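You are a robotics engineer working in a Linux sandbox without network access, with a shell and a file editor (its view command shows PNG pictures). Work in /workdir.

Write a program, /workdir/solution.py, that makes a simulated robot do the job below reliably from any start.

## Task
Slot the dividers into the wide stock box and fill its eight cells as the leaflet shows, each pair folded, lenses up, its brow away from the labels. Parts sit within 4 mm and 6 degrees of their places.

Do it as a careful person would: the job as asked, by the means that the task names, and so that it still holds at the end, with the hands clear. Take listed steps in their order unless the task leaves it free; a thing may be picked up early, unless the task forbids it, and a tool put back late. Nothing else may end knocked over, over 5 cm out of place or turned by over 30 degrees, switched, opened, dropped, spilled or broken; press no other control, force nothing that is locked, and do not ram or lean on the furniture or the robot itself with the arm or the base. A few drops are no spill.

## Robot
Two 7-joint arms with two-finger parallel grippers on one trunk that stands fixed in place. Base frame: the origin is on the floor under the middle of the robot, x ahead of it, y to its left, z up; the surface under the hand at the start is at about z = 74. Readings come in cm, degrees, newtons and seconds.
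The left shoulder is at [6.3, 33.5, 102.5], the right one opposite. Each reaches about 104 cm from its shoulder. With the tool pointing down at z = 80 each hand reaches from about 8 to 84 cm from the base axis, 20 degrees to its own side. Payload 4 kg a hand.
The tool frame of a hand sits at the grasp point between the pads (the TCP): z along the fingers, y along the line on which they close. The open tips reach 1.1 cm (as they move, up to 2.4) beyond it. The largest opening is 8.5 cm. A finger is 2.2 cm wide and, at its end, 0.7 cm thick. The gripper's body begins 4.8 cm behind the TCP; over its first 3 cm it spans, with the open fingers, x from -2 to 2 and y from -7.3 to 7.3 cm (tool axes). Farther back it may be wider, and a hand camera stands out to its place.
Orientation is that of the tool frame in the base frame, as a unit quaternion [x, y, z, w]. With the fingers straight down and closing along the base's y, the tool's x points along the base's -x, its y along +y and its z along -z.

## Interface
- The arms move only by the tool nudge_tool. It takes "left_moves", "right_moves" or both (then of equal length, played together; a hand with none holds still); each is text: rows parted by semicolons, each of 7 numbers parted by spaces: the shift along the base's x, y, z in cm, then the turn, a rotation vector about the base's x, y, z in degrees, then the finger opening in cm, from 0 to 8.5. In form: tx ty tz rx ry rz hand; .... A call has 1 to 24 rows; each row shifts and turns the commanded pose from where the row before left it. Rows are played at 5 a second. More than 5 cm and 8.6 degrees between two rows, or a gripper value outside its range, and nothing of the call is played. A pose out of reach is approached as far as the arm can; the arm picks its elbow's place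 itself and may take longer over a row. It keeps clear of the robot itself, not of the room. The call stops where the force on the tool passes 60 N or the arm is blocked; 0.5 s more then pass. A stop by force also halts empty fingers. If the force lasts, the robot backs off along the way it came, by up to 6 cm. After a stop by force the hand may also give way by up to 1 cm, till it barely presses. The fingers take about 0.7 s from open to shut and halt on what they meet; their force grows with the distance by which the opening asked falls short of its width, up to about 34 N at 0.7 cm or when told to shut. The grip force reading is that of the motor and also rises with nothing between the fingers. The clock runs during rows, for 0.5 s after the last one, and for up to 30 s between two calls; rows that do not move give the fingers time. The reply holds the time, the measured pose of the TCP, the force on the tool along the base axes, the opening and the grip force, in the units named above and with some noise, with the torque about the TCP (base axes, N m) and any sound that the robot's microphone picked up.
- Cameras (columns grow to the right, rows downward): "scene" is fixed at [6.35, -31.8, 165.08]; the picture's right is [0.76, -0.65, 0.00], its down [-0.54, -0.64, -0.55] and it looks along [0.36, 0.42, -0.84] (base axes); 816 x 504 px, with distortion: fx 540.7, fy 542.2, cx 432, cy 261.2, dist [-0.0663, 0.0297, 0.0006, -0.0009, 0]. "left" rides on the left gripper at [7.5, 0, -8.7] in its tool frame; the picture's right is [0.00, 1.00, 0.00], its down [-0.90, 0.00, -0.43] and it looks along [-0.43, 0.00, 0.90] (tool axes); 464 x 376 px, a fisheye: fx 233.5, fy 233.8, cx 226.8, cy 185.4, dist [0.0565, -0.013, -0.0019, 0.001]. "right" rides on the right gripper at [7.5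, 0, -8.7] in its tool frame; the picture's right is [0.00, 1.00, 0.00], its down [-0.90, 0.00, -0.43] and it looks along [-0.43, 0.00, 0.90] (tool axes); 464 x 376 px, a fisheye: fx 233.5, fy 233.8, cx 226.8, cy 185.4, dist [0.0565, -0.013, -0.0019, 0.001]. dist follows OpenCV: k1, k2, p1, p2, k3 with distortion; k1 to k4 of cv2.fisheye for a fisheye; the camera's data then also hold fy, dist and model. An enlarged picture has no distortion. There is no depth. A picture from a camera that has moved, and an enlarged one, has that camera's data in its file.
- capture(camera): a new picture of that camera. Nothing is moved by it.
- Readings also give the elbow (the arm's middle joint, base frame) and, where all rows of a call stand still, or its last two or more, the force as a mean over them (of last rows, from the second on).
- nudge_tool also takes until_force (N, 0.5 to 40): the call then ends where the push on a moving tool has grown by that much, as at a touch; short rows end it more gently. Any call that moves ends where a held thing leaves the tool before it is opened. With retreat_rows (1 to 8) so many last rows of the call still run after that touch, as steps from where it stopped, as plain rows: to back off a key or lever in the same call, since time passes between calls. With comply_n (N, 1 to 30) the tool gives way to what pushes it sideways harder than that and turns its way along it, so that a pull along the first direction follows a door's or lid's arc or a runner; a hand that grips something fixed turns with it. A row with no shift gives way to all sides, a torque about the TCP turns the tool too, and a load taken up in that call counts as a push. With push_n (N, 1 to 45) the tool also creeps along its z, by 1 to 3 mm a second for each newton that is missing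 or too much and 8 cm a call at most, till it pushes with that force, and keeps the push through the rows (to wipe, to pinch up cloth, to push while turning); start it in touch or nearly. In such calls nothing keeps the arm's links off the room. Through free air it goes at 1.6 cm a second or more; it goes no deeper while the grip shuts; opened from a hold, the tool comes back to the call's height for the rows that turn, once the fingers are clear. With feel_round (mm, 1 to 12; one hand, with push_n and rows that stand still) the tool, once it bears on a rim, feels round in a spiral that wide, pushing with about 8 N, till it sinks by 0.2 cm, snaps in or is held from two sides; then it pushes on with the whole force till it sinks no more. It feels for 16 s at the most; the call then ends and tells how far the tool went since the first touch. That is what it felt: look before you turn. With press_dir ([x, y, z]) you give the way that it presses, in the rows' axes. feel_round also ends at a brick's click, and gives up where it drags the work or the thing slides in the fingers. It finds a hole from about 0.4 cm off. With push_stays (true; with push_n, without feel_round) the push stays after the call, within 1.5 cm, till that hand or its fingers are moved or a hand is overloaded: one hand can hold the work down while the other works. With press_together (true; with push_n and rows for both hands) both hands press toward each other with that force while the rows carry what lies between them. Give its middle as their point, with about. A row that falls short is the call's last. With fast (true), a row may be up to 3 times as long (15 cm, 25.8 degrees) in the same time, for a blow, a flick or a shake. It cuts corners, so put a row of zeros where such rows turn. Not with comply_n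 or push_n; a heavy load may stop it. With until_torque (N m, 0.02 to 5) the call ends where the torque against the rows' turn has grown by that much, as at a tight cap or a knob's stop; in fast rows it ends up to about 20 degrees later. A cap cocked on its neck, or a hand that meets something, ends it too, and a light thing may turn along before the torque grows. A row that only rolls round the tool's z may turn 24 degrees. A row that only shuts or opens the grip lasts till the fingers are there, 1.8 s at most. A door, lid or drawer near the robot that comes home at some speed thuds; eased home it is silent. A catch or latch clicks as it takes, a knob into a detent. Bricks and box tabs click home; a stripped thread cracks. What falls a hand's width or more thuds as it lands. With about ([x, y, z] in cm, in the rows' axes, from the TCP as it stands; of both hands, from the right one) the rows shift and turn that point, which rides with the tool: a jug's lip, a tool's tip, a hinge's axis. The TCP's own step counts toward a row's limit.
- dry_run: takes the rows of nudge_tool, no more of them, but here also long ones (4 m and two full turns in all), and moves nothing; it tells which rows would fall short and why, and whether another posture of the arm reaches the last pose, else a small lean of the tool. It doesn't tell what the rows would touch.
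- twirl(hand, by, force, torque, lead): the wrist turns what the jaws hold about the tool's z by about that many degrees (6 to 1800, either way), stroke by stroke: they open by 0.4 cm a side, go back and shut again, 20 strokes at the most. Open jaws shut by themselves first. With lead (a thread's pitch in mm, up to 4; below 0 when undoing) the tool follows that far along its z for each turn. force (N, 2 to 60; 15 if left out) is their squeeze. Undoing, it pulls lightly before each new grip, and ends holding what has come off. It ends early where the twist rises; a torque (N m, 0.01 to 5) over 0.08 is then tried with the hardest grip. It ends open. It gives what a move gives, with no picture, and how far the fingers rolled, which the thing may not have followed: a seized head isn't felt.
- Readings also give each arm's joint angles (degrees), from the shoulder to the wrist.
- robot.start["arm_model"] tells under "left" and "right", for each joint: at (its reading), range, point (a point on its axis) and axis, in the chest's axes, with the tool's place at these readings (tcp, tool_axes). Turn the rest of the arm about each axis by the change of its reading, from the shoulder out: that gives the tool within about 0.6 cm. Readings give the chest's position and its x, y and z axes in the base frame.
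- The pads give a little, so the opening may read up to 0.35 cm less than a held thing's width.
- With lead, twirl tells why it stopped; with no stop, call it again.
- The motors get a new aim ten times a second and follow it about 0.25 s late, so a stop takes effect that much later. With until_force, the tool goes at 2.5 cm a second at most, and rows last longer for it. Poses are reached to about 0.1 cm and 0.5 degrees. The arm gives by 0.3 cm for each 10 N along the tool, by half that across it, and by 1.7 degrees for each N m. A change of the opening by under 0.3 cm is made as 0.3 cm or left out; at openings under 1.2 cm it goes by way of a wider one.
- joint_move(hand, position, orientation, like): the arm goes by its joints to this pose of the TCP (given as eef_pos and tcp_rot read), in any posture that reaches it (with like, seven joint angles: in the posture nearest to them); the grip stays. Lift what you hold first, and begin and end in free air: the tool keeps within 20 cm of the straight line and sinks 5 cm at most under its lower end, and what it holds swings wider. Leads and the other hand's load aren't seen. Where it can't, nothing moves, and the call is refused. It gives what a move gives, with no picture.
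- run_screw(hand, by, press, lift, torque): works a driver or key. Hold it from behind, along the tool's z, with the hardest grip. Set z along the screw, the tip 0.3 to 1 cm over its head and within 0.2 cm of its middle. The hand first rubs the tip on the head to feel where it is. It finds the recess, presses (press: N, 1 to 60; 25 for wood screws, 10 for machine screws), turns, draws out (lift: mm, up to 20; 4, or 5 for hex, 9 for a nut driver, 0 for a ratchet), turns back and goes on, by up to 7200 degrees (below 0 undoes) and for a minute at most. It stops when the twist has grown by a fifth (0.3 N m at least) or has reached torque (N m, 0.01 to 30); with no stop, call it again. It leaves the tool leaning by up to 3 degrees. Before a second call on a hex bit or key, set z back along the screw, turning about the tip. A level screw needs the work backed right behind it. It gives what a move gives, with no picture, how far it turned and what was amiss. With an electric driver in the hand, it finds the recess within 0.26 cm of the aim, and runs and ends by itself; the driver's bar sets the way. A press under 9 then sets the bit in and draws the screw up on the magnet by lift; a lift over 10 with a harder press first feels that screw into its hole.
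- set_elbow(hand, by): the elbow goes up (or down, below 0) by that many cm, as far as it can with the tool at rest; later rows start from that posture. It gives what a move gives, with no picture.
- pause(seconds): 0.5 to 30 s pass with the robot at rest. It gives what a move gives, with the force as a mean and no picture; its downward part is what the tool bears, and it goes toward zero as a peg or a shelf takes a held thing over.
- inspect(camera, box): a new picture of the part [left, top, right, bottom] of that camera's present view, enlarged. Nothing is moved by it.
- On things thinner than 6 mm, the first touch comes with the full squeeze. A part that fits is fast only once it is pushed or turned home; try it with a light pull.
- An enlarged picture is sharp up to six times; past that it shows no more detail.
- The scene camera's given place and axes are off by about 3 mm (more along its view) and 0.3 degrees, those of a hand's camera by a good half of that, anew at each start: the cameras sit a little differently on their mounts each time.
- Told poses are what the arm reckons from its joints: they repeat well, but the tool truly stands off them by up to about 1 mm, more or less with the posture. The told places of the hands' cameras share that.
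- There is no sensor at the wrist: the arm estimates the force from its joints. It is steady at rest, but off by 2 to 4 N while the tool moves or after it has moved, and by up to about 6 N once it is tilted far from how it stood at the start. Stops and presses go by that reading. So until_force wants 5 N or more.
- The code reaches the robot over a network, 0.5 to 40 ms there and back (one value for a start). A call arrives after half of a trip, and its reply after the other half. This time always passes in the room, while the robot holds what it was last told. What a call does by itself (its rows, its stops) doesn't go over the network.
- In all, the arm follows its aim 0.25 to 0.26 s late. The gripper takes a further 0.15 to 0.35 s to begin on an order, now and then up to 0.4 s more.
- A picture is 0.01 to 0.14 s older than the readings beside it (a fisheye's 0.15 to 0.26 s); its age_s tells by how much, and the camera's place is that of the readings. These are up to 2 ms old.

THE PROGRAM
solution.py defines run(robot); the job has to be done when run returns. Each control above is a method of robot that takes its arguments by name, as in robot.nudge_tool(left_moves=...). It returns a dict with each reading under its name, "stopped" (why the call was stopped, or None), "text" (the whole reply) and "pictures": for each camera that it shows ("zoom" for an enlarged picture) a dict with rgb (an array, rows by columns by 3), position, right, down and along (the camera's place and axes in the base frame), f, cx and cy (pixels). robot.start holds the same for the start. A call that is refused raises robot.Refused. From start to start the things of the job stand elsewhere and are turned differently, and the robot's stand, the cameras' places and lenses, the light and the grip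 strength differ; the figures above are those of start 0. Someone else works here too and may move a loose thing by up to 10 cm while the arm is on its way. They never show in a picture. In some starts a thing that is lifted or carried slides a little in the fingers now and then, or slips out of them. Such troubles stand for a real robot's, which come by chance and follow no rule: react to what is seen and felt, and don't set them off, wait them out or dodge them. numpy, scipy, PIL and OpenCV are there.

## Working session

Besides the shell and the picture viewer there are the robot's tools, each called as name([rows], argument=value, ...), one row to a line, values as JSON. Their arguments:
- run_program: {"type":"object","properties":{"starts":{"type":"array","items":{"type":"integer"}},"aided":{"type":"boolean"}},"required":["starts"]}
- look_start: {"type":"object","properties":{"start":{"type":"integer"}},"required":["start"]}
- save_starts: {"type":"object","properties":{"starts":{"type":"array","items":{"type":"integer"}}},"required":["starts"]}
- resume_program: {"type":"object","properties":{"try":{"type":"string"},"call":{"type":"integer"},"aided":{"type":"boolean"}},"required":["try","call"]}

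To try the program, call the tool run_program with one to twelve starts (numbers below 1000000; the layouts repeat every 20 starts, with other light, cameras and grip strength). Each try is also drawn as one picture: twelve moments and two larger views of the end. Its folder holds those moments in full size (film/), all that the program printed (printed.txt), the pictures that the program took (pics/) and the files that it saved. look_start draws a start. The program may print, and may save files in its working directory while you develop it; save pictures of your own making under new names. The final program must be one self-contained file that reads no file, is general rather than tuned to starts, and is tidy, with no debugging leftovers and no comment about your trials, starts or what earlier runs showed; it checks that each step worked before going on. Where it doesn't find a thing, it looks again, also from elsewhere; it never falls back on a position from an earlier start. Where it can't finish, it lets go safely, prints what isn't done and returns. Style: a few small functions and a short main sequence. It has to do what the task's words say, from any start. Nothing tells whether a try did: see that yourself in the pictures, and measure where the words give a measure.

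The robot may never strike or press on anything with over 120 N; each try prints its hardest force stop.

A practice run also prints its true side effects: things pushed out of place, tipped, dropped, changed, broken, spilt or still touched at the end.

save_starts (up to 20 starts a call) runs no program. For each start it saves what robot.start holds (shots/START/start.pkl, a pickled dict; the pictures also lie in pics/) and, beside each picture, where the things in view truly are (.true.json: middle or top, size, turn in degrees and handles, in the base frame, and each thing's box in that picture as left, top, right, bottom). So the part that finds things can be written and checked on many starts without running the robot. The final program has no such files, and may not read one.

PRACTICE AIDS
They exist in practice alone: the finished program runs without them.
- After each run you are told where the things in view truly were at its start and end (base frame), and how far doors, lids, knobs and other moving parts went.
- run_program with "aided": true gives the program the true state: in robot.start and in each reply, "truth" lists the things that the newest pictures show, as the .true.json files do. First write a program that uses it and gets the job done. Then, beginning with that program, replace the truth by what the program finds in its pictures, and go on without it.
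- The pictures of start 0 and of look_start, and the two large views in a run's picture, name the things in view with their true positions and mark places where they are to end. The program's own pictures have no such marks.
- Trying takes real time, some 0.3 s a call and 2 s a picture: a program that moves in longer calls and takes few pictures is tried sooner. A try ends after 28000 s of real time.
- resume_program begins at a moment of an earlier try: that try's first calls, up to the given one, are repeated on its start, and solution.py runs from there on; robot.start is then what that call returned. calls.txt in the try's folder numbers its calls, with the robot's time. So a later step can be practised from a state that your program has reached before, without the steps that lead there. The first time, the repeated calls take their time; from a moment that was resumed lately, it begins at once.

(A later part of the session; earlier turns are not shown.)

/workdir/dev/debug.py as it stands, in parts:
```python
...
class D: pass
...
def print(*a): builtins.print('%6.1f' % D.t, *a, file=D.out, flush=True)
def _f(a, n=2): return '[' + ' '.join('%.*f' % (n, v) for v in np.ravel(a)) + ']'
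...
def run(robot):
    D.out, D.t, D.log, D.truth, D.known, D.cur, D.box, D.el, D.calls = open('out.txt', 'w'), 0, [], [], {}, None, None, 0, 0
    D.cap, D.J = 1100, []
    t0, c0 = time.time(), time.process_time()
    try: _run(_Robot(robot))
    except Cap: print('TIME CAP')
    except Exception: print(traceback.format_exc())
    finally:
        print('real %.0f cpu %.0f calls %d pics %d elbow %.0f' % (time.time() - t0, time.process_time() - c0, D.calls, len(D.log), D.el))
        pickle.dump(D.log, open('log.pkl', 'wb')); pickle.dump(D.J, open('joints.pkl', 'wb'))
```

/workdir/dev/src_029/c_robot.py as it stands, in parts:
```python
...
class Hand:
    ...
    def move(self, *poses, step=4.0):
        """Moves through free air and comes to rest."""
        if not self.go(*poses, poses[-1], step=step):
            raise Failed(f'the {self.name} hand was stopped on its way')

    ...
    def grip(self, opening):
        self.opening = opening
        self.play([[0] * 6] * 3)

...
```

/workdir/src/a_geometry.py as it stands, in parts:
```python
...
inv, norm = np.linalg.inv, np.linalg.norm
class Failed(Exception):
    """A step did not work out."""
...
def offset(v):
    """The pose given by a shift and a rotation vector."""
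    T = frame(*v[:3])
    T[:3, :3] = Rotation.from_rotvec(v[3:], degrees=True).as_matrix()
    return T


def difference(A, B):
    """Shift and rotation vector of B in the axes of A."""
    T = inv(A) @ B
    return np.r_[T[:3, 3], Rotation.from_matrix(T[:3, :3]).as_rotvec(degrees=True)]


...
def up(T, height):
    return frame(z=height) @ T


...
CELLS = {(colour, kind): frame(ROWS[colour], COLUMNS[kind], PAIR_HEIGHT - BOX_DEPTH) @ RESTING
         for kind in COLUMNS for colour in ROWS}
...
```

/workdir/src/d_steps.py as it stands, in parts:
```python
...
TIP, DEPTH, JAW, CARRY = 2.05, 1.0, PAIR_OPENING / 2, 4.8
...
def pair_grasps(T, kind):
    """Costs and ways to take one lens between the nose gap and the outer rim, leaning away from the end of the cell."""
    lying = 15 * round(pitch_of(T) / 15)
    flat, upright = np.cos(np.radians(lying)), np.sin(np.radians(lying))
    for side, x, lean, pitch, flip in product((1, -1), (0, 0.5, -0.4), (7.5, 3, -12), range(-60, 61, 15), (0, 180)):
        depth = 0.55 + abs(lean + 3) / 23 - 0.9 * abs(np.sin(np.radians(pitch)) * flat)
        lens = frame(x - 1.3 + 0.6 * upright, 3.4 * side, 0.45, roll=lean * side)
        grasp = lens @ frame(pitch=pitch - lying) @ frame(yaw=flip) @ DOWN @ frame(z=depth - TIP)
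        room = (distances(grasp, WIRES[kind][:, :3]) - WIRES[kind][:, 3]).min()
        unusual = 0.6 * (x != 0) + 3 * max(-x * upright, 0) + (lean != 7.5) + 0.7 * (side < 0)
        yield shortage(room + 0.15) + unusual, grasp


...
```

```bash
cd /workdir; cp dev/src_029/a_geometry.py src/; sed -i 's/0.7 \* (side < 0)/2 * (side < 0)/' src/d_steps.py; cat > dev/fault_pair.py <<'E'
D.hit = {}; D.rng = np.random.default_rng()
_spd = set_pair_down
def set_pair_down(bench, name, grasp, place, bias):
    D.hit[name] = D.hit.get(name, 0) + (place is None)
    if place is None and D.hit[name] == 1:
        mode = D.rng.choice(['shift', 'shift', 'drop', 'none'])
        print('  FAULT', mode)
        if mode == 'shift': bias += D.rng.choice([-0.45, 0.5])
        if mode == 'drop':
            hand = bench.hand; target = bench.box @ CELLS[name]
            over = up(target @ grasp, bench.box[2, 3] + CARRY - target[2, 3])
            share = D.rng.choice([1, 1, D.rng.uniform(0, 1)])
            v = difference(hand.pose, over) * share
            mid = hand.pose @ offset(v) if share < 1 else over
            mid[2, 3] = over[2, 3]
            hand.move(mid); hand.grip(6.5); hand.grip(0); print('  dropped at', share, _f((inv(bench.box) @ mid)[:3, 3]))
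            raise Failed('the hand was stopped on its way')
    return _spd(bench, name, grasp, place, bias)
D.cap0 = 1800
E
sed -i 's/D.cap, D.J = 1100, \[\]/D.cap, D.J = getattr(D, "cap0", 1100), []/' dev/debug.py; dev/build.sh debug fault_pair; grep -h -B3 -A8 "left the tool" runs/0[12]*/out.txt | grep -i "glasses" | head -20
```

```text
1233 solution.py
yellow sunglasses left dz 0.04 err [-0.6  0.   0. ] yaw -90.0 5 w 4.96 F [-1.3, 1.9, 4.5] J [47, 41, 11, 103, 3, 44, -40] el [25, 13, 
red sunglasses right dz 2.83 err [-0.5  0.1  0. ] yaw -90.0 5 w 4.87 F [0.5, -1.9, 1.8] J [69, 40, 26, 103, -41, 38, -20] el [16, -8
  LOST green reading glasses ([44.8, 26.4, 76.4], -77.0, 66, [74.4, 78.4])
  SKIP tilted green reading glasses ([44.8, 26.4, 76.4], -77.0, 66, [74.4, 78.4])
 327.7 blue sunglasses: the left hand was stopped on its way
 350.7 blue sunglasses: the left hand was stopped on its way
 524.9 yellow sunglasses: the fingers did not close on it
1644.9 green sunglasses: the fingers did not close on it
 375.1 green sunglasses: the fingers did not close on it
 541.0 red sunglasses: the right hand was stopped on its way
 557.5 red sunglasses: it has moved
1505.2 red reading glasses: the fingers did not close on it
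1523.3 red reading glasses: the fingers did not close on it
1526.4 == blue reading glasses call 1041
1529.9   TRUTH moved red reading glasses [79.9, 28.8, 75.5] [79.8, 29.2, 75.5] -39.0 66
2007.4 red reading glasses: the left hand was stopped on its way
2023.9 red reading glasses: the fingers did not close on it
 300.3 blue sunglasses: the left hand was stopped on its way
 391.2 green sunglasses: the fingers did not close on it
 768.2 red sunglasses: the fingers did not close on it
```

run_program(starts=[140,141,142,143,146,147,158,159], aided=true)

```text
start 140: the program ran to its end; ended at 413 s after 307 calls; force stops 0; side effects: none; picture: runs/033_start140/film.png
truly, at the start (base frame, cm): brown divider middle [48.0, -24.7, 77.0], turned 0.0 degrees; white divider middle [60.1, 13.7, 77.0], turned -90.0 degrees; brown divider middle [48.0, -28.2, 77.0], turned 0.0 degrees; white divider middle [63.2, 13.7, 77.0], turned -90.0 degrees; brown divider middle [48.0, -31.7, 77.0], turned 0.0 degrees; white divider middle [66.3, 13.7, 77.0], turned -90.0 degrees; red sunglasses middle [62.3, -13.1, 76.2], turned -94.0 degrees; yellow sunglasses middle [37.4, 40.5, 76.2], turned -94.0 degrees; green sunglasses middle [45.7, -13.1, 76.2], turned -96.0 degrees; blue sunglasses middle [54.0, 40.5, 76.2], turned -96.0 degrees; red reading glasses middle [62.4, 40.5, 76.2], turned -85.0 degrees; yellow reading glasses middle [54.1, -13.1, 76.2], turned -88.0 degrees; green reading glasses middle [45.8, 40.5, 76.2], turned -88.0 degrees; blue reading glasses middle [37.5, -13.1, 76.2], turned -85.0 degrees; right temple arm middle [37.9, -12.5, 75.7], turned to 87.6 degrees (shut 88.0, open 0.0); left temple arm middle [46.5, -13.6, 75.1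], turned to 85.0 degrees (shut 85.0, open 0.0)
truly, at the end (base frame, cm): brown divider middle [45.4, 15.6, 77.2], turned -2.0 degrees; white divider middle [60.1, 13.7, 77.0], turned -90.0 degrees; brown divider middle [43.3, 28.9, 77.4], turned 0.0 degrees; white divider middle [63.2, 13.7, 77.0], turned -90.0 degrees; brown divider middle [48.4, -31.2, 78.2], turned 0.0 degrees; white divider middle [66.3, 13.7, 77.0], turned -90.0 degrees; red sunglasses middle [62.3, -13.1, 76.2], turned -94.0 degrees; yellow sunglasses middle [37.4, 40.5, 76.2], turned -94.0 degrees; green sunglasses middle [45.7, -13.1, 76.2], turned -96.0 degrees; blue sunglasses middle [54.0, 40.5, 76.2], turned -96.0 degrees; red reading glasses middle [62.3, 40.5, 76.2], turned -85.0 degrees; yellow reading glasses middle [54.1, -13.1, 76.2], turned -88.0 degrees; green reading glasses middle [45.7, 40.5, 76.2], turned -88.0 degrees; blue reading glasses middle [37.5, -13.1, 76.2], turned -85.0 degrees; right temple arm middle [38.2, 41.0, 75.7], turned to 87.6 degrees (shut 88.0, open 0.0); left temple arm middle [38.0, -13.5, 75.1], turned to 85.0 degrees (shut 85.0, open 0.0)
truly, parts that move: right temple arm turns from 88 (shut) to 0 (open) degrees: 87.6 at the start, 87.6 to 87.6 on the way, 87.6 at the end; left temple arm turns from 85 (shut) to 0 (open) degrees: 85 at the start, 85 to 85 on the way, 85 at the end; right temple arm turns from 88 (shut) to 0 (open) degrees: 87.6 at the start, 87.6 to 87.6 on the way, 87.6 at the end; right temple arm turns from 88 (shut) to 0 (open) degrees: 87.6 at the start, 87.6 to 87.6 on the way, 87.6 at the end; right temple arm turns from 88 (shut) to 0 (open) degrees: 87.6 at the start, 87.6 to 87.6 on the way, 87.6 at the end; right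 temple arm turns from 88 (shut) to 0 (open) degrees: 87.6 at the start, 87.6 to 87.6 on the way, 87.6 at the end; left temple arm turns from 85 (shut) to 0 (open) degrees: 85 at the start, 85 to 85 on the way, 85 at the end; left temple arm turns from 85 (shut) to 0 (open) degrees: 85 at the start, 85 to 85 on the way, 85 at the end

start 141: the program ran to its end; ended at 616 s after 485 calls; force stops 0; side effects: none; picture: runs/033_start141/film.png
truly, at the start (base frame, cm): brown divider middle [53.0, -39.7, 77.0], turned 0.0 degrees; white divider middle [65.1, -1.3, 77.0], turned -90.0 degrees; brown divider middle [53.0, -43.2, 77.0], turned 0.0 degrees; white divider middle [68.2, -1.3, 77.0], turned -90.0 degrees; brown divider middle [53.0, -46.7, 77.0], turned 0.0 degrees; white divider middle [71.3, -1.3, 77.0], turned -90.0 degrees; red sunglasses middle [67.3, -28.1, 76.2], turned -94.0 degrees; yellow sunglasses middle [42.4, 25.5, 76.2], turned -94.0 degrees; green sunglasses middle [50.7, -28.1, 76.2], turned -96.0 degrees; blue sunglasses middle [59.0, 25.5, 76.2], turned -96.0 degrees; red reading glasses middle [73.7, 29.6, 75.4], turned 81.0 degrees; yellow reading glasses middle [59.1, -28.1, 76.2], turned -88.0 degrees; green reading glasses middle [50.8, 25.5, 76.2], turned -88.0 degrees; blue reading glasses middle [42.5, -28.1, 76.2], turned -85.0 degrees; right temple arm middle [42.9, -27.5, 75.7], turned to 87.6 degrees (shut 88.0, open 0.0); left temple arm middle [43.0, -28.5, 75.1], turned to 85.0 degrees (shut 85.0, open 0.0)
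truly, at the end (base frame, cm): brown divider middle [50.1, 13.9, 77.4], turned -1.0 degrees; white divider middle [44.0, -0.8, 77.4], turned -91.0 degrees; brown divider middle [49.8, -1.0, 77.4], turned -1.0 degrees; white divider middle [49.9, -1.0, 77.4], turned -91.0 degrees; brown divider middle [49.6, -15.8, 77.4], turned -1.0 degrees; white divider middle [55.7, -1.1, 77.4], turned -91.0 degrees; red sunglasses middle [41.3, 6.6, 76.6], turned -90.0 degrees; yellow sunglasses middle [47.0, 6.5, 76.6], turned -91.0 degrees; green sunglasses middle [52.9, 6.3, 76.6], turned -91.0 degrees; blue sunglasses middle [59.0, 6.1, 76.6], turned -92.0 degrees; red reading glasses middle [40.9, -8.3, 76.6], turned -91.0 degrees; yellow reading glasses middle [46.7, -8.4, 76.6], turned -91.0 degrees; green reading glasses middle [52.7, -8.5, 76.6], turned -91.0 degrees; blue reading glasses middle [58.7, -8.4, 76.6], turned -92.0 degrees; right temple arm middle [42.1, 7.1, 76.1], turned to 87.6 degrees (shut 88.0, open 0.0); left temple arm middle [41.4, -8.7, 75.5], turned to 85.0 degrees (shut 85.0, open 0.0)
truly, parts that move: right temple arm turns from 88 (shut) to 0 (open) degrees: 87.6 at the start, 87.5 to 87.7 on the way, 87.6 at the end; left temple arm turns from 85 (shut) to 0 (open) degrees: 85 at the start, 82.7 to 85 on the way, 85 at the end; right temple arm turns from 88 (shut) to 0 (open) degrees: 87.6 at the start, 87.6 to 87.6 on the way, 87.6 at the end; right temple arm turns from 88 (shut) to 0 (open) degrees: 87.6 at the start, 87.6 to 87.6 on the way, 87.6 at the end; right temple arm turns from 88 (shut) to 0 (open) degrees: 87.6 at the start, 87.6 to 87.6 on the way, 87.6 at the end; right temple arm turns from 88 (shut) to 0 (open) degrees: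 87.6 at the start, 87.6 to 87.6 on the way, 87.6 at the end; left temple arm turns from 85 (shut) to 0 (open) degrees: 85 at the start, 85 to 85 on the way, 85 at the end; left temple arm turns from 85 (shut) to 0 (open) degrees: 85 at the start, 85 to 85 on the way, 85 at the end

start 142: the program ran to its end; ended at 758 s after 585 calls; force stops 0; side effects: none; picture: runs/033_start142/film.png
truly, at the start (base frame, cm): brown divider middle [38.0, -34.7, 77.0], turned 0.0 degrees; white divider middle [50.1, 3.7, 77.0], turned -90.0 degrees; brown divider middle [38.0, -38.2, 77.0], turned 0.0 degrees; white divider middle [53.2, 3.7, 77.0], turned -90.0 degrees; brown divider middle [38.0, -41.7, 77.0], turned 0.0 degrees; white divider middle [56.3, 3.7, 77.0], turned -90.0 degrees; red sunglasses middle [52.3, -23.1, 76.2], turned -94.0 degrees; yellow sunglasses middle [27.4, 30.5, 76.2], turned -94.0 degrees; green sunglasses middle [35.7, -23.1, 76.2], turned -96.0 degrees; blue sunglasses middle [44.0, 30.5, 76.2], turned -96.0 degrees; red reading glasses middle [52.4, 30.5, 76.2], turned -85.0 degrees; yellow reading glasses middle [44.1, -23.1, 76.2], turned -88.0 degrees; green reading glasses middle [35.8, 30.5, 76.2], turned -88.0 degrees; blue reading glasses middle [27.5, -23.1, 76.2], turned -85.0 degrees; right temple arm middle [52.8, 31.1, 75.7], turned to 87.6 degrees (shut 88.0, open 0.0); right temple arm middle [44.9, 31.0, 75.7], turned to 87.6 degrees (shut 88.0, open 0.0)
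truly, at the end (base frame, cm): brown divider middle [34.4, 17.6, 77.4], turned 1.0 degrees; white divider middle [28.8, 2.7, 77.4], turned -89.0 degrees; brown divider middle [34.6, 2.7, 77.4], turned 1.0 degrees; white divider middle [34.6, 2.7, 77.4], turned -89.0 degrees; brown divider middle [34.8, -12.1, 77.4], turned 1.0 degrees; white divider middle [40.5, 2.8, 77.4], turned -89.0 degrees; red sunglasses middle [26.1, 10.0, 76.6], turned -86.0 degrees; yellow sunglasses middle [31.6, 10.0, 76.6], turned -90.0 degrees; green sunglasses middle [37.3, 10.1, 76.6], turned -88.0 degrees; blue sunglasses middle [43.4, 10.2, 76.6], turned -89.0 degrees; red reading glasses middle [25.8, -4.9, 76.6], turned -89.0 degrees; yellow reading glasses middle [31.8, -4.7, 76.6], turned -88.0 degrees; green reading glasses middle [37.7, -4.8, 76.6], turned -89.0 degrees; blue reading glasses middle [43.7, -4.6, 76.6], turned -89.0 degrees; right temple arm middle [38.1, 10.7, 76.1], turned to 87.6 degrees (shut 88.0, open 0.0); right temple arm middle [44.1, 10.8, 76.1], turned to 87.6 degrees (shut 88.0, open 0.0)
truly, parts that move: right temple arm turns from 88 (shut) to 0 (open) degrees: 87.6 at the start, 87.6 to 87.6 on the way, 87.6 at the end; right temple arm turns from 88 (shut) to 0 (open) degrees: 87.6 at the start, 87.6 to 87.6 on the way, 87.6 at the end; right temple arm turns from 88 (shut) to 0 (open) degrees: 87.6 at the start, 87.6 to 87.6 on the way, 87.6 at the end; right temple arm turns from 88 (shut) to 0 (open) degrees: 87.6 at the start, 87.6 to 87.6 on the way, 87.6 at the end; right temple arm turns from 88 (shut) to 0 (open) degrees: 87.6 at the start, 87.5 to 87.7 on the way, 87.6 at the end; left temple arm turns from 85 (shut) to 0 (open)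 degrees: 85 at the start, 84.9 to 85 on the way, 85 at the end; right temple arm turns from 88 (shut) to 0 (open) degrees: 87.6 at the start, 87.6 to 87.6 on the way, 87.6 at the end; left temple arm turns from 85 (shut) to 0 (open) degrees: 85 at the start, 85 to 85 on the way, 85 at the end

start 143: the program ran to its end; ended at 416 s after 318 calls; force stops 0; side effects: none; picture: runs/033_start143/film.png
truly, at the start (base frame, cm): brown divider middle [38.0, -39.7, 77.0], turned 0.0 degrees; white divider middle [50.1, -1.3, 77.0], turned -90.0 degrees; brown divider middle [38.0, -43.2, 77.0], turned 0.0 degrees; white divider middle [53.2, -1.3, 77.0], turned -90.0 degrees; brown divider middle [38.0, -46.7, 77.0], turned 0.0 degrees; white divider middle [56.3, -1.3, 77.0], turned -90.0 degrees; red sunglasses middle [52.3, -28.1, 76.2], turned -94.0 degrees; yellow sunglasses middle [27.4, 25.5, 76.2], turned -94.0 degrees; green sunglasses middle [35.7, -28.1, 76.2], turned -96.0 degrees; blue sunglasses middle [44.0, 25.5, 76.2], turned -96.0 degrees; red reading glasses middle [52.4, 25.5, 76.2], turned -85.0 degrees; yellow reading glasses middle [44.1, -28.1, 76.2], turned -88.0 degrees; green reading glasses middle [35.8, 25.5, 76.2], turned -88.0 degrees; blue reading glasses middle [27.5, -28.1, 76.2], turned -85.0 degrees; right temple arm middle [44.6, -27.5, 75.7], turned to 87.6 degrees (shut 88.0, open 0.0); right temple arm middle [52.8, 26.1, 75.7], turned to 87.6 degrees (shut 88.0, open 0.0)
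truly, at the end (base frame, cm): brown divider middle [35.9, 0.0, 77.2], turned 1.0 degrees; white divider middle [50.1, -1.3, 77.0], turned -90.0 degrees; brown divider middle [33.5, 13.2, 77.4], turned 2.0 degrees; white divider middle [53.2, -1.3, 77.0], turned -90.0 degrees; brown divider middle [38.2, -46.2, 78.2], turned 1.0 degrees; white divider middle [56.3, -1.3, 77.0], turned -90.0 degrees; red sunglasses middle [52.3, -28.1, 76.2], turned -94.0 degrees; yellow sunglasses middle [27.4, 25.5, 76.2], turned -94.0 degrees; green sunglasses middle [35.7, -28.1, 76.2], turned -96.0 degrees; blue sunglasses middle [44.0, 25.5, 76.2], turned -96.0 degrees; red reading glasses middle [52.3, 25.5, 76.2], turned -85.0 degrees; yellow reading glasses middle [44.1, -28.1, 76.2], turned -88.0 degrees; green reading glasses middle [35.7, 25.5, 76.2], turned -88.0 degrees; blue reading glasses middle [27.5, -28.1, 76.2], turned -85.0 degrees; right temple arm middle [36.2, 26.1, 75.7], turned to 87.6 degrees (shut 88.0, open 0.0); left temple arm middle [36.5, -28.6, 75.1], turned to 85.0 degrees (shut 85.0, open 0.0)
truly, parts that move: right temple arm turns from 88 (shut) to 0 (open) degrees: 87.6 at the start, 87.6 to 87.6 on the way, 87.6 at the end; right temple arm turns from 88 (shut) to 0 (open) degrees: 87.6 at the start, 87.6 to 87.6 on the way, 87.6 at the end; right temple arm turns from 88 (shut) to 0 (open) degrees: 87.6 at the start, 87.6 to 87.6 on the way, 87.6 at the end; left temple arm turns from 85 (shut) to 0 (open) degrees: 85 at the start, 85 to 85 on the way, 85 at the end; right temple arm turns from 88 (shut) to 0 (open) degrees: 87.6 at the start, 87.6 to 87.6 on the way, 87.6 at the end; right temple arm turns from 88 (shut) to 0 (open) degrees: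 87.6 at the start, 87.6 to 87.6 on the way, 87.6 at the end; right temple arm turns from 88 (shut) to 0 (open) degrees: 87.6 at the start, 87.6 to 87.6 on the way, 87.6 at the end; left temple arm turns from 85 (shut) to 0 (open) degrees: 85 at the start, 85 to 85 on the way, 85 at the end

start 146: the program ran to its end; ended at 640 s after 511 calls; force stops 0; side effects: none; picture: runs/033_start146/film.png
truly, at the start (base frame, cm): brown divider middle [48.0, -34.7, 77.0], turned 0.0 degrees; white divider middle [60.1, 3.7, 77.0], turned -90.0 degrees; brown divider middle [48.0, -38.2, 77.0], turned 0.0 degrees; white divider middle [63.2, 3.7, 77.0], turned -90.0 degrees; brown divider middle [48.0, -41.7, 77.0], turned 0.0 degrees; white divider middle [66.3, 3.7, 77.0], turned -90.0 degrees; red sunglasses middle [62.3, -23.1, 76.2], turned -94.0 degrees; yellow sunglasses middle [37.4, 30.5, 76.2], turned -94.0 degrees; green sunglasses middle [45.7, -23.1, 76.2], turned -96.0 degrees; blue sunglasses middle [54.0, 30.5, 76.2], turned -96.0 degrees; red reading glasses middle [62.4, 30.5, 76.2], turned -85.0 degrees; yellow reading glasses middle [54.1, -23.1, 76.2], turned -88.0 degrees; green reading glasses middle [45.8, 30.5, 76.2], turned -88.0 degrees; blue reading glasses middle [37.5, -23.1, 76.2], turned -85.0 degrees; right temple arm middle [54.6, -22.5, 75.7], turned to 87.6 degrees (shut 88.0, open 0.0); left temple arm middle [54.6, -23.5, 75.1], turned to 85.0 degrees (shut 85.0, open 0.0)
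truly, at the end (base frame, cm): brown divider middle [44.7, 18.4, 77.4], turned 0.0 degrees; white divider middle [38.8, 3.5, 77.4], turned -90.0 degrees; brown divider middle [44.7, 3.5, 77.4], turned 0.0 degrees; white divider middle [44.8, 3.5, 77.4], turned -90.0 degrees; brown divider middle [44.8, -11.4, 77.4], turned 0.0 degrees; white divider middle [50.7, 3.6, 77.4], turned -90.0 degrees; red sunglasses middle [35.9, 10.9, 76.6], turned -89.0 degrees; yellow sunglasses middle [41.9, 11.0, 76.6], turned -90.0 degrees; green sunglasses middle [47.8, 11.0, 76.6], turned -90.0 degrees; blue sunglasses middle [53.7, 10.9, 76.6], turned -90.0 degrees; red reading glasses middle [35.9, -3.8, 76.6], turned -90.0 degrees; yellow reading glasses middle [41.8, -3.9, 76.6], turned -92.0 degrees; green reading glasses middle [47.5, -3.9, 76.6], turned -90.0 degrees; blue reading glasses middle [53.6, -3.8, 76.6], turned -90.0 degrees; right temple arm middle [42.7, 11.6, 76.1], turned to 87.6 degrees (shut 88.0, open 0.0); right temple arm middle [36.7, 11.5, 76.1], turned to 87.6 degrees (shut 88.0, open 0.0)
truly, parts that move: right temple arm turns from 88 (shut) to 0 (open) degrees: 87.6 at the start, 87.5 to 87.7 on the way, 87.6 at the end; left temple arm turns from 85 (shut) to 0 (open) degrees: 85 at the start, 84.9 to 85 on the way, 85 at the end; right temple arm turns from 88 (shut) to 0 (open) degrees: 87.6 at the start, 87.6 to 87.6 on the way, 87.6 at the end; right temple arm turns from 88 (shut) to 0 (open) degrees: 87.6 at the start, 87.6 to 87.6 on the way, 87.6 at the end; right temple arm turns from 88 (shut) to 0 (open) degrees: 87.6 at the start, 87.6 to 87.6 on the way, 87.6 at the end; right temple arm turns from 88 (shut) to 0 (open) degrees: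 87.6 at the start, 87.6 to 87.6 on the way, 87.6 at the end; left temple arm turns from 85 (shut) to 0 (open) degrees: 85 at the start, 85 to 85 on the way, 85 at the end; left temple arm turns from 85 (shut) to 0 (open) degrees: 85 at the start, 85 to 85 on the way, 85 at the end

start 147: the program ran to its end; ended at 585 s after 461 calls; force stops 0; side effects: none; picture: runs/033_start147/film.png
truly, at the start (base frame, cm): brown divider middle [48.0, -29.7, 77.0], turned 0.0 degrees; white divider middle [60.1, 8.7, 77.0], turned -90.0 degrees; brown divider middle [48.0, -33.2, 77.0], turned 0.0 degrees; white divider middle [63.2, 8.7, 77.0], turned -90.0 degrees; brown divider middle [48.0, -36.7, 77.0], turned 0.0 degrees; white divider middle [66.3, 8.7, 77.0], turned -90.0 degrees; red sunglasses middle [62.3, -18.1, 76.2], turned -94.0 degrees; yellow sunglasses middle [37.4, 35.5, 76.2], turned -94.0 degrees; green sunglasses middle [45.7, -18.1, 76.2], turned -96.0 degrees; blue sunglasses middle [54.0, 35.5, 76.2], turned -96.0 degrees; red reading glasses middle [62.4, 35.5, 76.2], turned -85.0 degrees; yellow reading glasses middle [54.1, -18.1, 76.2], turned -88.0 degrees; green reading glasses middle [45.8, 35.5, 76.2], turned -88.0 degrees; blue reading glasses middle [37.5, -18.1, 76.2], turned -85.0 degrees; right temple arm middle [54.6, -17.5, 75.7], turned to 87.6 degrees (shut 88.0, open 0.0); left temple arm middle [54.6, -18.5, 75.1], turned to 85.0 degrees (shut 85.0, open 0.0)
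truly, at the end (base frame, cm): brown divider middle [45.4, 23.7, 77.4], turned -1.0 degrees; white divider middle [39.3, 9.0, 77.4], turned -91.0 degrees; brown divider middle [45.2, 8.8, 77.4], turned -1.0 degrees; white divider middle [45.2, 8.8, 77.4], turned -91.0 degrees; brown divider middle [45.0, -6.1, 77.4], turned -1.0 degrees; white divider middle [51.1, 8.7, 77.4], turned -91.0 degrees; red sunglasses middle [36.6, 16.2, 76.6], turned -89.0 degrees; yellow sunglasses middle [42.5, 16.2, 76.6], turned -90.0 degrees; green sunglasses middle [48.3, 16.2, 76.6], turned -91.0 degrees; blue sunglasses middle [54.2, 16.1, 76.6], turned -91.0 degrees; red reading glasses middle [36.3, 1.4, 76.6], turned -91.0 degrees; yellow reading glasses middle [42.2, 1.6, 76.6], turned -90.0 degrees; green reading glasses middle [48.0, 1.4, 76.6], turned -90.0 degrees; blue reading glasses middle [54.0, 1.3, 76.6], turned -90.0 degrees; right temple arm middle [37.4, 16.8, 76.1], turned to 87.6 degrees (shut 88.0, open 0.0); right temple arm middle [43.3, 16.8, 76.1], turned to 87.6 degrees (shut 88.0, open 0.0)
truly, parts that move: right temple arm turns from 88 (shut) to 0 (open) degrees: 87.6 at the start, 87.5 to 87.7 on the way, 87.6 at the end; left temple arm turns from 85 (shut) to 0 (open) degrees: 85 at the start, 84.9 to 85 on the way, 85 at the end; right temple arm turns from 88 (shut) to 0 (open) degrees: 87.6 at the start, 87.6 to 87.6 on the way, 87.6 at the end; right temple arm turns from 88 (shut) to 0 (open) degrees: 87.6 at the start, 87.6 to 87.6 on the way, 87.6 at the end; right temple arm turns from 88 (shut) to 0 (open) degrees: 87.6 at the start, 87.6 to 87.6 on the way, 87.6 at the end; right temple arm turns from 88 (shut) to 0 (open) degrees: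 87.6 at the start, 87.6 to 87.6 on the way, 87.6 at the end; left temple arm turns from 85 (shut) to 0 (open) degrees: 85 at the start, 85 to 85 on the way, 85 at the end; left temple arm turns from 85 (shut) to 0 (open) degrees: 85 at the start, 85 to 85 on the way, 85 at the end

start 158: the program ran to its end; ended at 753 s after 555 calls; force stops 0; side effects: none; picture: runs/033_start158/film.png
truly, at the start (base frame, cm): brown divider middle [43.0, -29.7, 77.0], turned 0.0 degrees; white divider middle [55.1, 8.7, 77.0], turned -90.0 degrees; brown divider middle [43.0, -33.2, 77.0], turned 0.0 degrees; white divider middle [58.2, 8.7, 77.0], turned -90.0 degrees; brown divider middle [43.0, -36.7, 77.0], turned 0.0 degrees; white divider middle [61.3, 8.7, 77.0], turned -90.0 degrees; red sunglasses middle [57.3, -18.1, 76.2], turned -94.0 degrees; yellow sunglasses middle [32.4, 35.5, 76.2], turned -94.0 degrees; green sunglasses middle [40.7, -18.1, 76.2], turned -96.0 degrees; blue sunglasses middle [49.0, 35.5, 76.2], turned -96.0 degrees; red reading glasses middle [65.9, 36.5, 75.6], turned -130.0 degrees; yellow reading glasses middle [49.1, -18.1, 76.2], turned -88.0 degrees; green reading glasses middle [40.8, 35.5, 76.2], turned -88.0 degrees; blue reading glasses middle [32.5, -18.1, 76.2], turned -85.0 degrees; right temple arm middle [49.9, 36.0, 75.7], turned to 87.6 degrees (shut 88.0, open 0.0); right temple arm middle [49.6, -17.5, 75.7], turned to 87.6 degrees (shut 88.0, open 0.0)
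truly, at the end (base frame, cm): brown divider middle [39.5, 23.0, 77.4], turned 0.0 degrees; white divider middle [33.7, 8.1, 77.4], turned -90.0 degrees; brown divider middle [39.5, 8.1, 77.4], turned 0.0 degrees; white divider middle [39.6, 8.2, 77.4], turned -90.0 degrees; brown divider middle [39.6, -6.7, 77.4], turned 0.0 degrees; white divider middle [45.4, 8.2, 77.4], turned -90.0 degrees; red sunglasses middle [30.7, 15.5, 76.6], turned -90.0 degrees; yellow sunglasses middle [36.6, 15.5, 76.6], turned -89.0 degrees; green sunglasses middle [42.5, 15.5, 76.6], turned -90.0 degrees; blue sunglasses middle [48.2, 15.6, 76.6], turned -90.0 degrees; red reading glasses middle [30.6, 0.5, 76.6], turned -90.0 degrees; yellow reading glasses middle [36.7, 0.7, 76.6], turned -89.0 degrees; green reading glasses middle [42.5, 0.8, 76.6], turned -89.0 degrees; blue reading glasses middle [48.6, 0.8, 76.6], turned -90.0 degrees; right temple arm middle [37.4, 16.1, 76.1], turned to 87.6 degrees (shut 88.0, open 0.0); left temple arm middle [37.2, 0.3, 75.5], turned to 85.0 degrees (shut 85.0, open 0.0)
truly, parts that move: right temple arm turns from 88 (shut) to 0 (open) degrees: 87.6 at the start, 87.6 to 87.6 on the way, 87.6 at the end; right temple arm turns from 88 (shut) to 0 (open) degrees: 87.6 at the start, 87.6 to 87.6 on the way, 87.6 at the end; right temple arm turns from 88 (shut) to 0 (open) degrees: 87.6 at the start, 87.6 to 87.6 on the way, 87.6 at the end; left temple arm turns from 85 (shut) to 0 (open) degrees: 85 at the start, 84.8 to 85 on the way, 85 at the end; right temple arm turns from 88 (shut) to 0 (open) degrees: 87.6 at the start, 87.5 to 87.7 on the way, 87.6 at the end; right temple arm turns from 88 (shut) to 0 (open) degrees: 87.6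 at the start, 87.6 to 87.6 on the way, 87.6 at the end; left temple arm turns from 85 (shut) to 0 (open) degrees: 85 at the start, 85 to 85 on the way, 85 at the end; left temple arm turns from 85 (shut) to 0 (open) degrees: 85 at the start, 85 to 85 on the way, 85 at the end

start 159: the program ran to its end; ended at 1800 s after 1563 calls; force stops 0; side effects: none; picture: runs/033_start159/film.png
truly, at the start (base frame, cm): brown divider middle [53.0, -29.7, 77.0], turned 0.0 degrees; white divider middle [65.1, 8.7, 77.0], turned -90.0 degrees; brown divider middle [53.0, -33.2, 77.0], turned 0.0 degrees; white divider middle [68.2, 8.7, 77.0], turned -90.0 degrees; brown divider middle [53.0, -36.7, 77.0], turned 0.0 degrees; white divider middle [71.3, 8.7, 77.0], turned -90.0 degrees; red sunglasses middle [67.3, -18.1, 76.2], turned -94.0 degrees; yellow sunglasses middle [42.4, 35.5, 76.2], turned -94.0 degrees; green sunglasses middle [50.7, -18.1, 76.2], turned -96.0 degrees; blue sunglasses middle [59.0, 35.5, 76.2], turned -96.0 degrees; red reading glasses middle [67.4, 35.5, 76.2], turned -85.0 degrees; yellow reading glasses middle [59.1, -18.1, 76.2], turned -88.0 degrees; green reading glasses middle [50.8, 35.5, 76.2], turned -88.0 degrees; blue reading glasses middle [42.5, -18.1, 76.2], turned -85.0 degrees; right temple arm middle [42.9, -17.5, 75.7], turned to 87.6 degrees (shut 88.0, open 0.0); right temple arm middle [59.6, -17.5, 75.7], turned to 87.6 degrees (shut 88.0, open 0.0)
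truly, at the end (base frame, cm): brown divider middle [51.3, 8.4, 77.4], turned -6.0 degrees; white divider middle [43.9, -5.7, 77.4], turned -96.0 degrees; brown divider middle [49.7, -6.3, 77.4], turned -6.0 degrees; white divider middle [49.7, -6.4, 77.4], turned -96.0 degrees; brown divider middle [48.0, -21.2, 77.4], turned -6.0 degrees; white divider middle [55.5, -7.0, 77.4], turned -96.0 degrees; red sunglasses middle [41.7, 1.9, 76.6], turned -97.0 degrees; yellow sunglasses middle [47.7, 1.2, 76.6], turned -97.0 degrees; green sunglasses middle [53.6, 0.5, 76.6], turned -96.0 degrees; blue sunglasses middle [59.4, -0.1, 76.6], turned -96.0 degrees; red reading glasses middle [38.6, -11.4, 79.4], turned -126.0 degrees; yellow reading glasses middle [40.4, -13.7, 78.8], turned 79.0 degrees; green reading glasses middle [51.8, -14.1, 76.6], turned -97.0 degrees; blue reading glasses middle [57.7, -14.9, 76.6], turned -97.0 degrees; left temple arm middle [39.7, -12.7, 79.9], turned to 80.6 degrees (shut 85.0, open 0.0); right temple arm middle [39.5, -11.3, 79.7], turned to 87.7 degrees (shut 88.0, open 0.0)
truly, parts that move: right temple arm turns from 88 (shut) to 0 (open) degrees: 87.6 at the start, 87.6 to 87.6 on the way, 87.6 at the end; right temple arm turns from 88 (shut) to 0 (open) degrees: 87.6 at the start, 87.6 to 87.6 on the way, 87.6 at the end; right temple arm turns from 88 (shut) to 0 (open) degrees: 87.6 at the start, 86.9 to 87.7 on the way, 87.7 at the end; left temple arm turns from 85 (shut) to 0 (open) degrees: 85 at the start, 80.5 to 85 on the way, 80.6 at the end; right temple arm turns from 88 (shut) to 0 (open) degrees: 87.6 at the start, 87.6 to 87.6 on the way, 87.6 at the end; right temple arm turns from 88 (shut) to 0 (open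) degrees: 87.6 at the start, 87.6 to 87.6 on the way, 87.6 at the end; right temple arm turns from 88 (shut) to 0 (open) degrees: 87.6 at the start, 87.6 to 87.6 on the way, 87.6 at the end; right temple arm turns from 88 (shut) to 0 (open) degrees: 87.6 at the start, 87.6 to 87.6 on the way, 87.6 at the end
```

```bash
cd /workdir; cut -c1-200 runs/033_start140/out.txt | head -70; echo; cut -c1-200 runs/033_start143/out.txt | head -40
```

```text
  22.6 box [45.83 13.96 78.06] 0.4 [0.33 0.26 -0.34 0.41]
  26.8 calibrated [45.49 13.97 78.31] 0.3 [-0.01 0.27 -0.09 0.32]
  34.7 calibrated [45.64 13.78 78.32] 0.5 [0.14 0.08 -0.08 0.54]
  34.7 == brown divider left call 16
  56.4 survey 10
  56.4   plan right yaw 0 grasp [-0.62 0.00 0.32]
  66.0     ends [-0.00 0.10 -0.00 0.05] True
  66.0   divider at [2.34 -38.51 0.70] yaw -0.2 pitch -0.0 from rough [-1.36 0.09 -0.00] err [-0.13 -0.07 0.15] true top 79.1 tilt 0 box 
  76.0     stop call 48 right [45.28, 22.31, 86.87] F [-0.4, -0.9, 1.4] w 0.0 row 13 (right hand): the held thing left the tool; the commanded pose is now the measured one
  76.0 left brown divider: the right hand was stopped on its way
  80.0   plan right yaw 0 grasp [2.38 0.00 0.32]
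  91.4 left brown divider: it does not stand where it was
  94.2   plan right yaw 0 grasp [2.38 0.00 0.32]
  98.8     ends [0.00 0.25 0.00 0.25] True
  98.8   divider at [2.31 -42.08 0.69] yaw -0.1 pitch -0.0 from rough [-0.02 0.06 0.02] err [-0.09 -0.04 0.13] true top 79.1 tilt 0 box 
 123.1   plan right yaw 0 grasp [-0.62 0.00 0.32]
 131.6   divider at [0.18 14.88 1.13] yaw -0.3 pitch 0.1 from rough [0.00 0.29 0.02] err [-0.15 -0.13 -0.01] true top 79.5 tilt 0 box 
 131.6     ends [0.03 0.05 -0.08 0.00] True
 131.6 == brown divider middle call 102
 131.6   plan right yaw 0 grasp [-0.21 0.00 0.39]
 137.7     ends [-0.00 0.15 0.00 -0.05] True
 137.7   divider at [2.22 -45.76 0.69] yaw -0.3 pitch -0.0 from rough [-0.15 0.24 0.13] err [-0.08 -0.01 0.02] true top 79.1 tilt 0 box 
 157.2     stop call 125 right [44.81, 14.1, 82.3] F [1.8, -1.5, 5.1] w 0.28 row 11 (right hand): the force on the tool changed by as much as was asked; the commanded pose now 
 159.5     stop call 126 right [44.98, 14.1, 81.74] F [-0.5, -0.5, 1.9] w 0.32 row 8 (right hand): the force on the tool changed by as much as was asked; the commanded pose now l
 160.5     stop call 127 right [45.03, 14.12, 81.74] F [2.1, -1.6, 4.4] w 0.28 row 2 (right hand): the force on the tool changed by as much as was asked; the commanded pose now l
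 160.5     feel left 2.01 w 0.28
 160.5 middle brown divider: it did not go down
 168.6     feel left 0.25 w 0.28
 175.4   plan right yaw 0 grasp [-0.21 0.00 0.39]
 180.3     ends [-0.00 -0.10 0.00 0.15] True
 180.3   divider at [3.17 -45.86 0.69] yaw 0.1 pitch 0.0 from rough [0.24 0.04 0.02] err [-0.12 -0.05 0.00] true top 79.1 tilt 0 box 
 199.9     stop call 156 right [44.38, 14.18, 82.3] F [0.4, -0.9, 2.0] w 0.28 row 11 (right hand): the force on the tool changed by as much as was asked; the commanded pose now 
 202.2     stop call 157 right [44.78, 14.05, 81.76] F [1.6, -0.3, 2.2] w 0.28 row 8 (right hand): the force on the tool changed by as much as was asked; the commanded pose now l
 203.2     stop call 158 right [44.76, 14.1, 81.75] F [2.0, -0.9, 2.8] w 0.28 row 2 (right hand): the force on the tool changed by as much as was asked; the commanded pose now l
 203.2     feel left 2.03 w 0.28
 203.2 middle brown divider: it did not go down
 211.6     stop call 161 right [48.3, -31.69, 79.97] F [-0.4, -1.5, 0.5] w 0.28 row 10 (right hand): the force on the tool changed by as much as was asked; the commanded pose now 
 211.6     feel left 0.42 w 0.28
 218.0   plan right yaw 0 grasp [-0.21 0.00 0.39]
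 223.0     ends [-0.00 -0.21 0.00 0.05] True
 223.0   divider at [3.57 -46.09 0.69] yaw -0.0 pitch 0.0 from rough [0.10 -0.06 0.02] err [-0.02 0.01 -0.02] true top 79.1 tilt 0 box 
 241.6     stop call 187 right [43.98, 14.2, 82.78] F [-0.2, -1.4, 0.9] w 0.28 row 6 (right hand): the force on the tool changed by as much as was asked; the commanded pose now l
 245.0     stop call 188 right [44.25, 13.98, 82.15] F [0.5, 0.4, 1.4] w 0.28 row 14 (right hand): the force on the tool changed by as much as was asked; the commanded pose now 
 247.0     stop call 189 right [44.3, 14.21, 81.81] F [1.6, -0.8, 2.9] w 0.32 row 6 (right hand): the force on the tool changed by as much as was asked; the commanded pose now l
 247.0     feel left 2.07 w 0.32
 247.0 middle brown divider: it did not go down
 254.7     stop call 192 right [48.19, -31.68, 81.63] F [0.8, -1.5, 1.8] w 0.28 row 9 (right hand): the force on the tool changed by as much as was asked; the commanded pose now l
 256.1     stop call 193 right [48.26, -31.72, 80.59] F [1.3, -0.6, 2.4] w 0.28 row 3 (right hand): the force on the tool changed by as much as was asked; the commanded pose now l
 257.3     stop call 194 right [48.09, -31.79, 80.23] F [1.8, -0.5, 1.3] w 0.28 row 2 (right hand): the force on the tool changed by as much as was asked; the commanded pose now l
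 257.3     feel left 0.69 w 0.28
 263.4   plan right yaw 0 grasp [-0.21 0.00 0.39]
 268.4     ends [-0.00 -0.05 -0.00 -0.10] True
 268.4   divider at [3.67 -45.95 0.68] yaw -0.2 pitch 0.0 from rough [-0.25 0.00 0.01] err [0.03 0.01 -0.03] true top 79.1 tilt 0 box 
 274.9     stop call 208 right [47.97, -31.73, 87.34] F [0.9, -1.6, 1.4] w 0.0 row 5 (right hand): the held thing left the tool; the commanded pose is now the measured one
 274.9 middle brown divider: the right hand was stopped on its way
 280.7   plan right yaw 0 grasp [-0.21 0.00 0.39]
 285.8     ends [0.00 -0.05 0.00 -0.30] True
 285.8   divider at [3.80 -46.03 0.68] yaw -0.1 pitch 0.0 from rough [0.01 0.05 -0.00] err [-0.08 0.06 -0.03] true top 79.1 tilt 0 box 
 306.6     stop call 234 right [43.77, 14.15, 81.72] F [-0.1, -0.7, 2.3] w 0.28 row 14 (right hand): the force on the tool changed by as much as was asked; the commanded pose now 
 307.6     stop call 235 right [43.78, 14.17, 81.72] F [1.0, -1.3, 3.1] w 0.28 row 2 (right hand): the force on the tool changed by as much as was asked; the commanded pose now l
 307.6     feel left 2.03 w 0.28
 307.6 middle brown divider: it did not go down
 316.0     stop call 238 right [48.11, -31.67, 79.77] F [0.5, -1.4, 2.3] w 0.28 row 10 (right hand): the force on the tool changed by as much as was asked; the commanded pose now 
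 316.0     feel left 0.27 w 0.28
 322.6   plan right yaw 0 grasp [-0.21 0.00 0.39]
 327.7     ends [-0.00 -0.30 -0.00 -0.10] True
 327.7   divider at [4.36 -46.01 0.68] yaw 0.5 pitch 0.0 from rough [0.18 -0.09 0.00] err [-0.06 0.05 -0.03] true top 79.1 tilt 0 box 
 346.3     stop call 264 right [43.43, 14.07, 82.66] F [1.8, -2.9, 3.8] w 0.28 row 6 (right hand): the force on the tool changed by as much as was asked; the commanded pose now l
 349.6     stop call 265 right [43.45, 14.16, 81.71] F [-0.4, -2.2, 2.5] w 0.28 row 14 (right hand): the force on the tool changed by as much as was asked; the commanded pose now 
 350.7     stop call 266 right [43.49, 14.19, 81.67] F [-0.2, -2.3, 2.2] w 0.28 row 2 (right hand): the force on the tool changed by as much as was asked; the commanded pose now l

  24.2 box [35.41 -1.23 78.06] -0.0 
  27.5 calibrated [35.55 -1.32 78.25] 0.4 [0.05 -0.02 -0.15 0.36]
  35.5 calibrated [35.53 -1.21 78.29] 0.1 [0.03 0.09 -0.11 0.10]
  35.5 == brown divider left call 16
  55.7 survey 10
  55.7   plan right yaw 0 grasp [-0.21 0.00 0.39]
  66.1     ends [0.00 0.54 0.00 0.10] True
  66.1   divider at [2.56 -38.42 0.70] yaw -0.1 pitch -0.0 from rough [-1.64 0.08 0.00] err [-0.05 -0.05 0.10] true top 79.1 tilt 0 box 
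  75.6     stop call 49 right [35.47, 8.16, 87.22] F [-2.4, -0.3, -1.4] w 0.0 row 13 (right hand): the held thing left the tool; the commanded pose is now the measured one
  75.6 left brown divider: the right hand was stopped on its way
  80.2   plan right yaw 0 grasp [-0.21 0.00 0.39]
  92.3 left brown divider: it does not stand where it was
  95.4   plan right yaw 0 grasp [-0.21 0.00 0.39]
 100.4     ends [0.00 0.54 0.00 0.39] True
 100.4   divider at [2.22 -41.89 0.70] yaw -0.3 pitch -0.0 from rough [-1.48 -0.02 -0.01] err [-0.11 -0.05 0.11] true top 79.1 tilt 0 box 
 124.4   plan right yaw 0 grasp [-0.62 0.00 0.32]
 127.7   divider at [0.34 14.95 0.95] yaw -0.1 pitch 0.9 from rough [0.00 -0.01 -0.16] err [-0.31 -0.00 0.03] true top 79.5 tilt 0 box 
 127.7     ends [0.07 0.05 0.02 -0.35] True
 127.7 == brown divider middle call 104
 127.7   plan right yaw 0 grasp [-0.21 0.00 0.39]
 133.9     ends [0.00 0.15 -0.00 -0.05] True
 133.9   divider at [2.40 -45.31 0.69] yaw -0.4 pitch -0.0 from rough [-1.31 0.10 0.22] err [-0.08 -0.07 -0.12] true top 79.1 tilt 0 box 
 154.0     stop call 127 right [34.87, -1.4, 82.27] F [-1.3, -0.5, 0.9] w 0.28 row 13 (right hand): the force on the tool changed by as much as was asked; the commanded pose now 
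 155.5     stop call 128 right [34.87, -1.19, 82.27] F [-1.8, -2.0, 3.3] w 0.28 row 5 (right hand): the force on the tool changed by as much as was asked; the commanded pose now l
 155.5     feel left 2.53 w 0.28
 155.5 middle brown divider: it did not go down
 163.4     stop call 131 right [37.97, -46.61, 81.55] F [-1.0, -0.2, -0.3] w 0.28 row 9 (right hand): the force on the tool changed by as much as was asked; the commanded pose now l
 164.8     stop call 132 right [37.91, -46.67, 80.51] F [-0.8, -0.9, 0.3] w 0.28 row 3 (right hand): the force on the tool changed by as much as was asked; the commanded pose now l
 165.7     stop call 133 right [37.83, -46.64, 80.51] F [-1.5, -0.3, 0.8] w 0.28 row 2 (right hand): the force on the tool changed by as much as was asked; the commanded pose now l
 165.7     feel left 0.86 w 0.28
 172.4   plan right yaw 0 grasp [-0.21 0.00 0.39]
 177.8     ends [0.00 0.15 0.00 0.10] True
 177.8   divider at [2.18 -45.43 0.69] yaw -0.8 pitch -0.0 from rough [-0.14 -0.00 -0.16] err [-0.04 -0.06 0.04] true top 79.1 tilt 0 box 
 179.7     set_elbow right [-64 22 -52 118 23 51 -0] -> [-39 16 -18 119 7 48 17]
 198.2     stop call 161 right [34.43, -1.4, 82.58] F [-1.1, -0.9, 2.5] w 0.28 row 6 (right hand): the force on the tool changed by as much as was asked; the commanded pose now l
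 201.5     stop call 162 right [34.57, -1.35, 81.65] F [-0.4, -0.8, 0.0] w 0.28 row 14 (right hand): the force on the tool changed by as much as was asked; the commanded pose now 
 202.4     stop call 163 right [34.6, -1.37, 81.58] F [-0.9, -0.7, -0.2] w 0.31 row 2 (right hand): the force on the tool changed by as much as was asked; the commanded pose now l
 202.4     feel left 1.94 w 0.31
 202.4 middle brown divider: it did not go down
 210.6     stop call 166 right [37.82, -46.62, 80.53] F [-0.7, -0.3, -1.3] w 0.28 row 10 (right hand): the force on the tool changed by as much as was asked; the commanded pose now 
```

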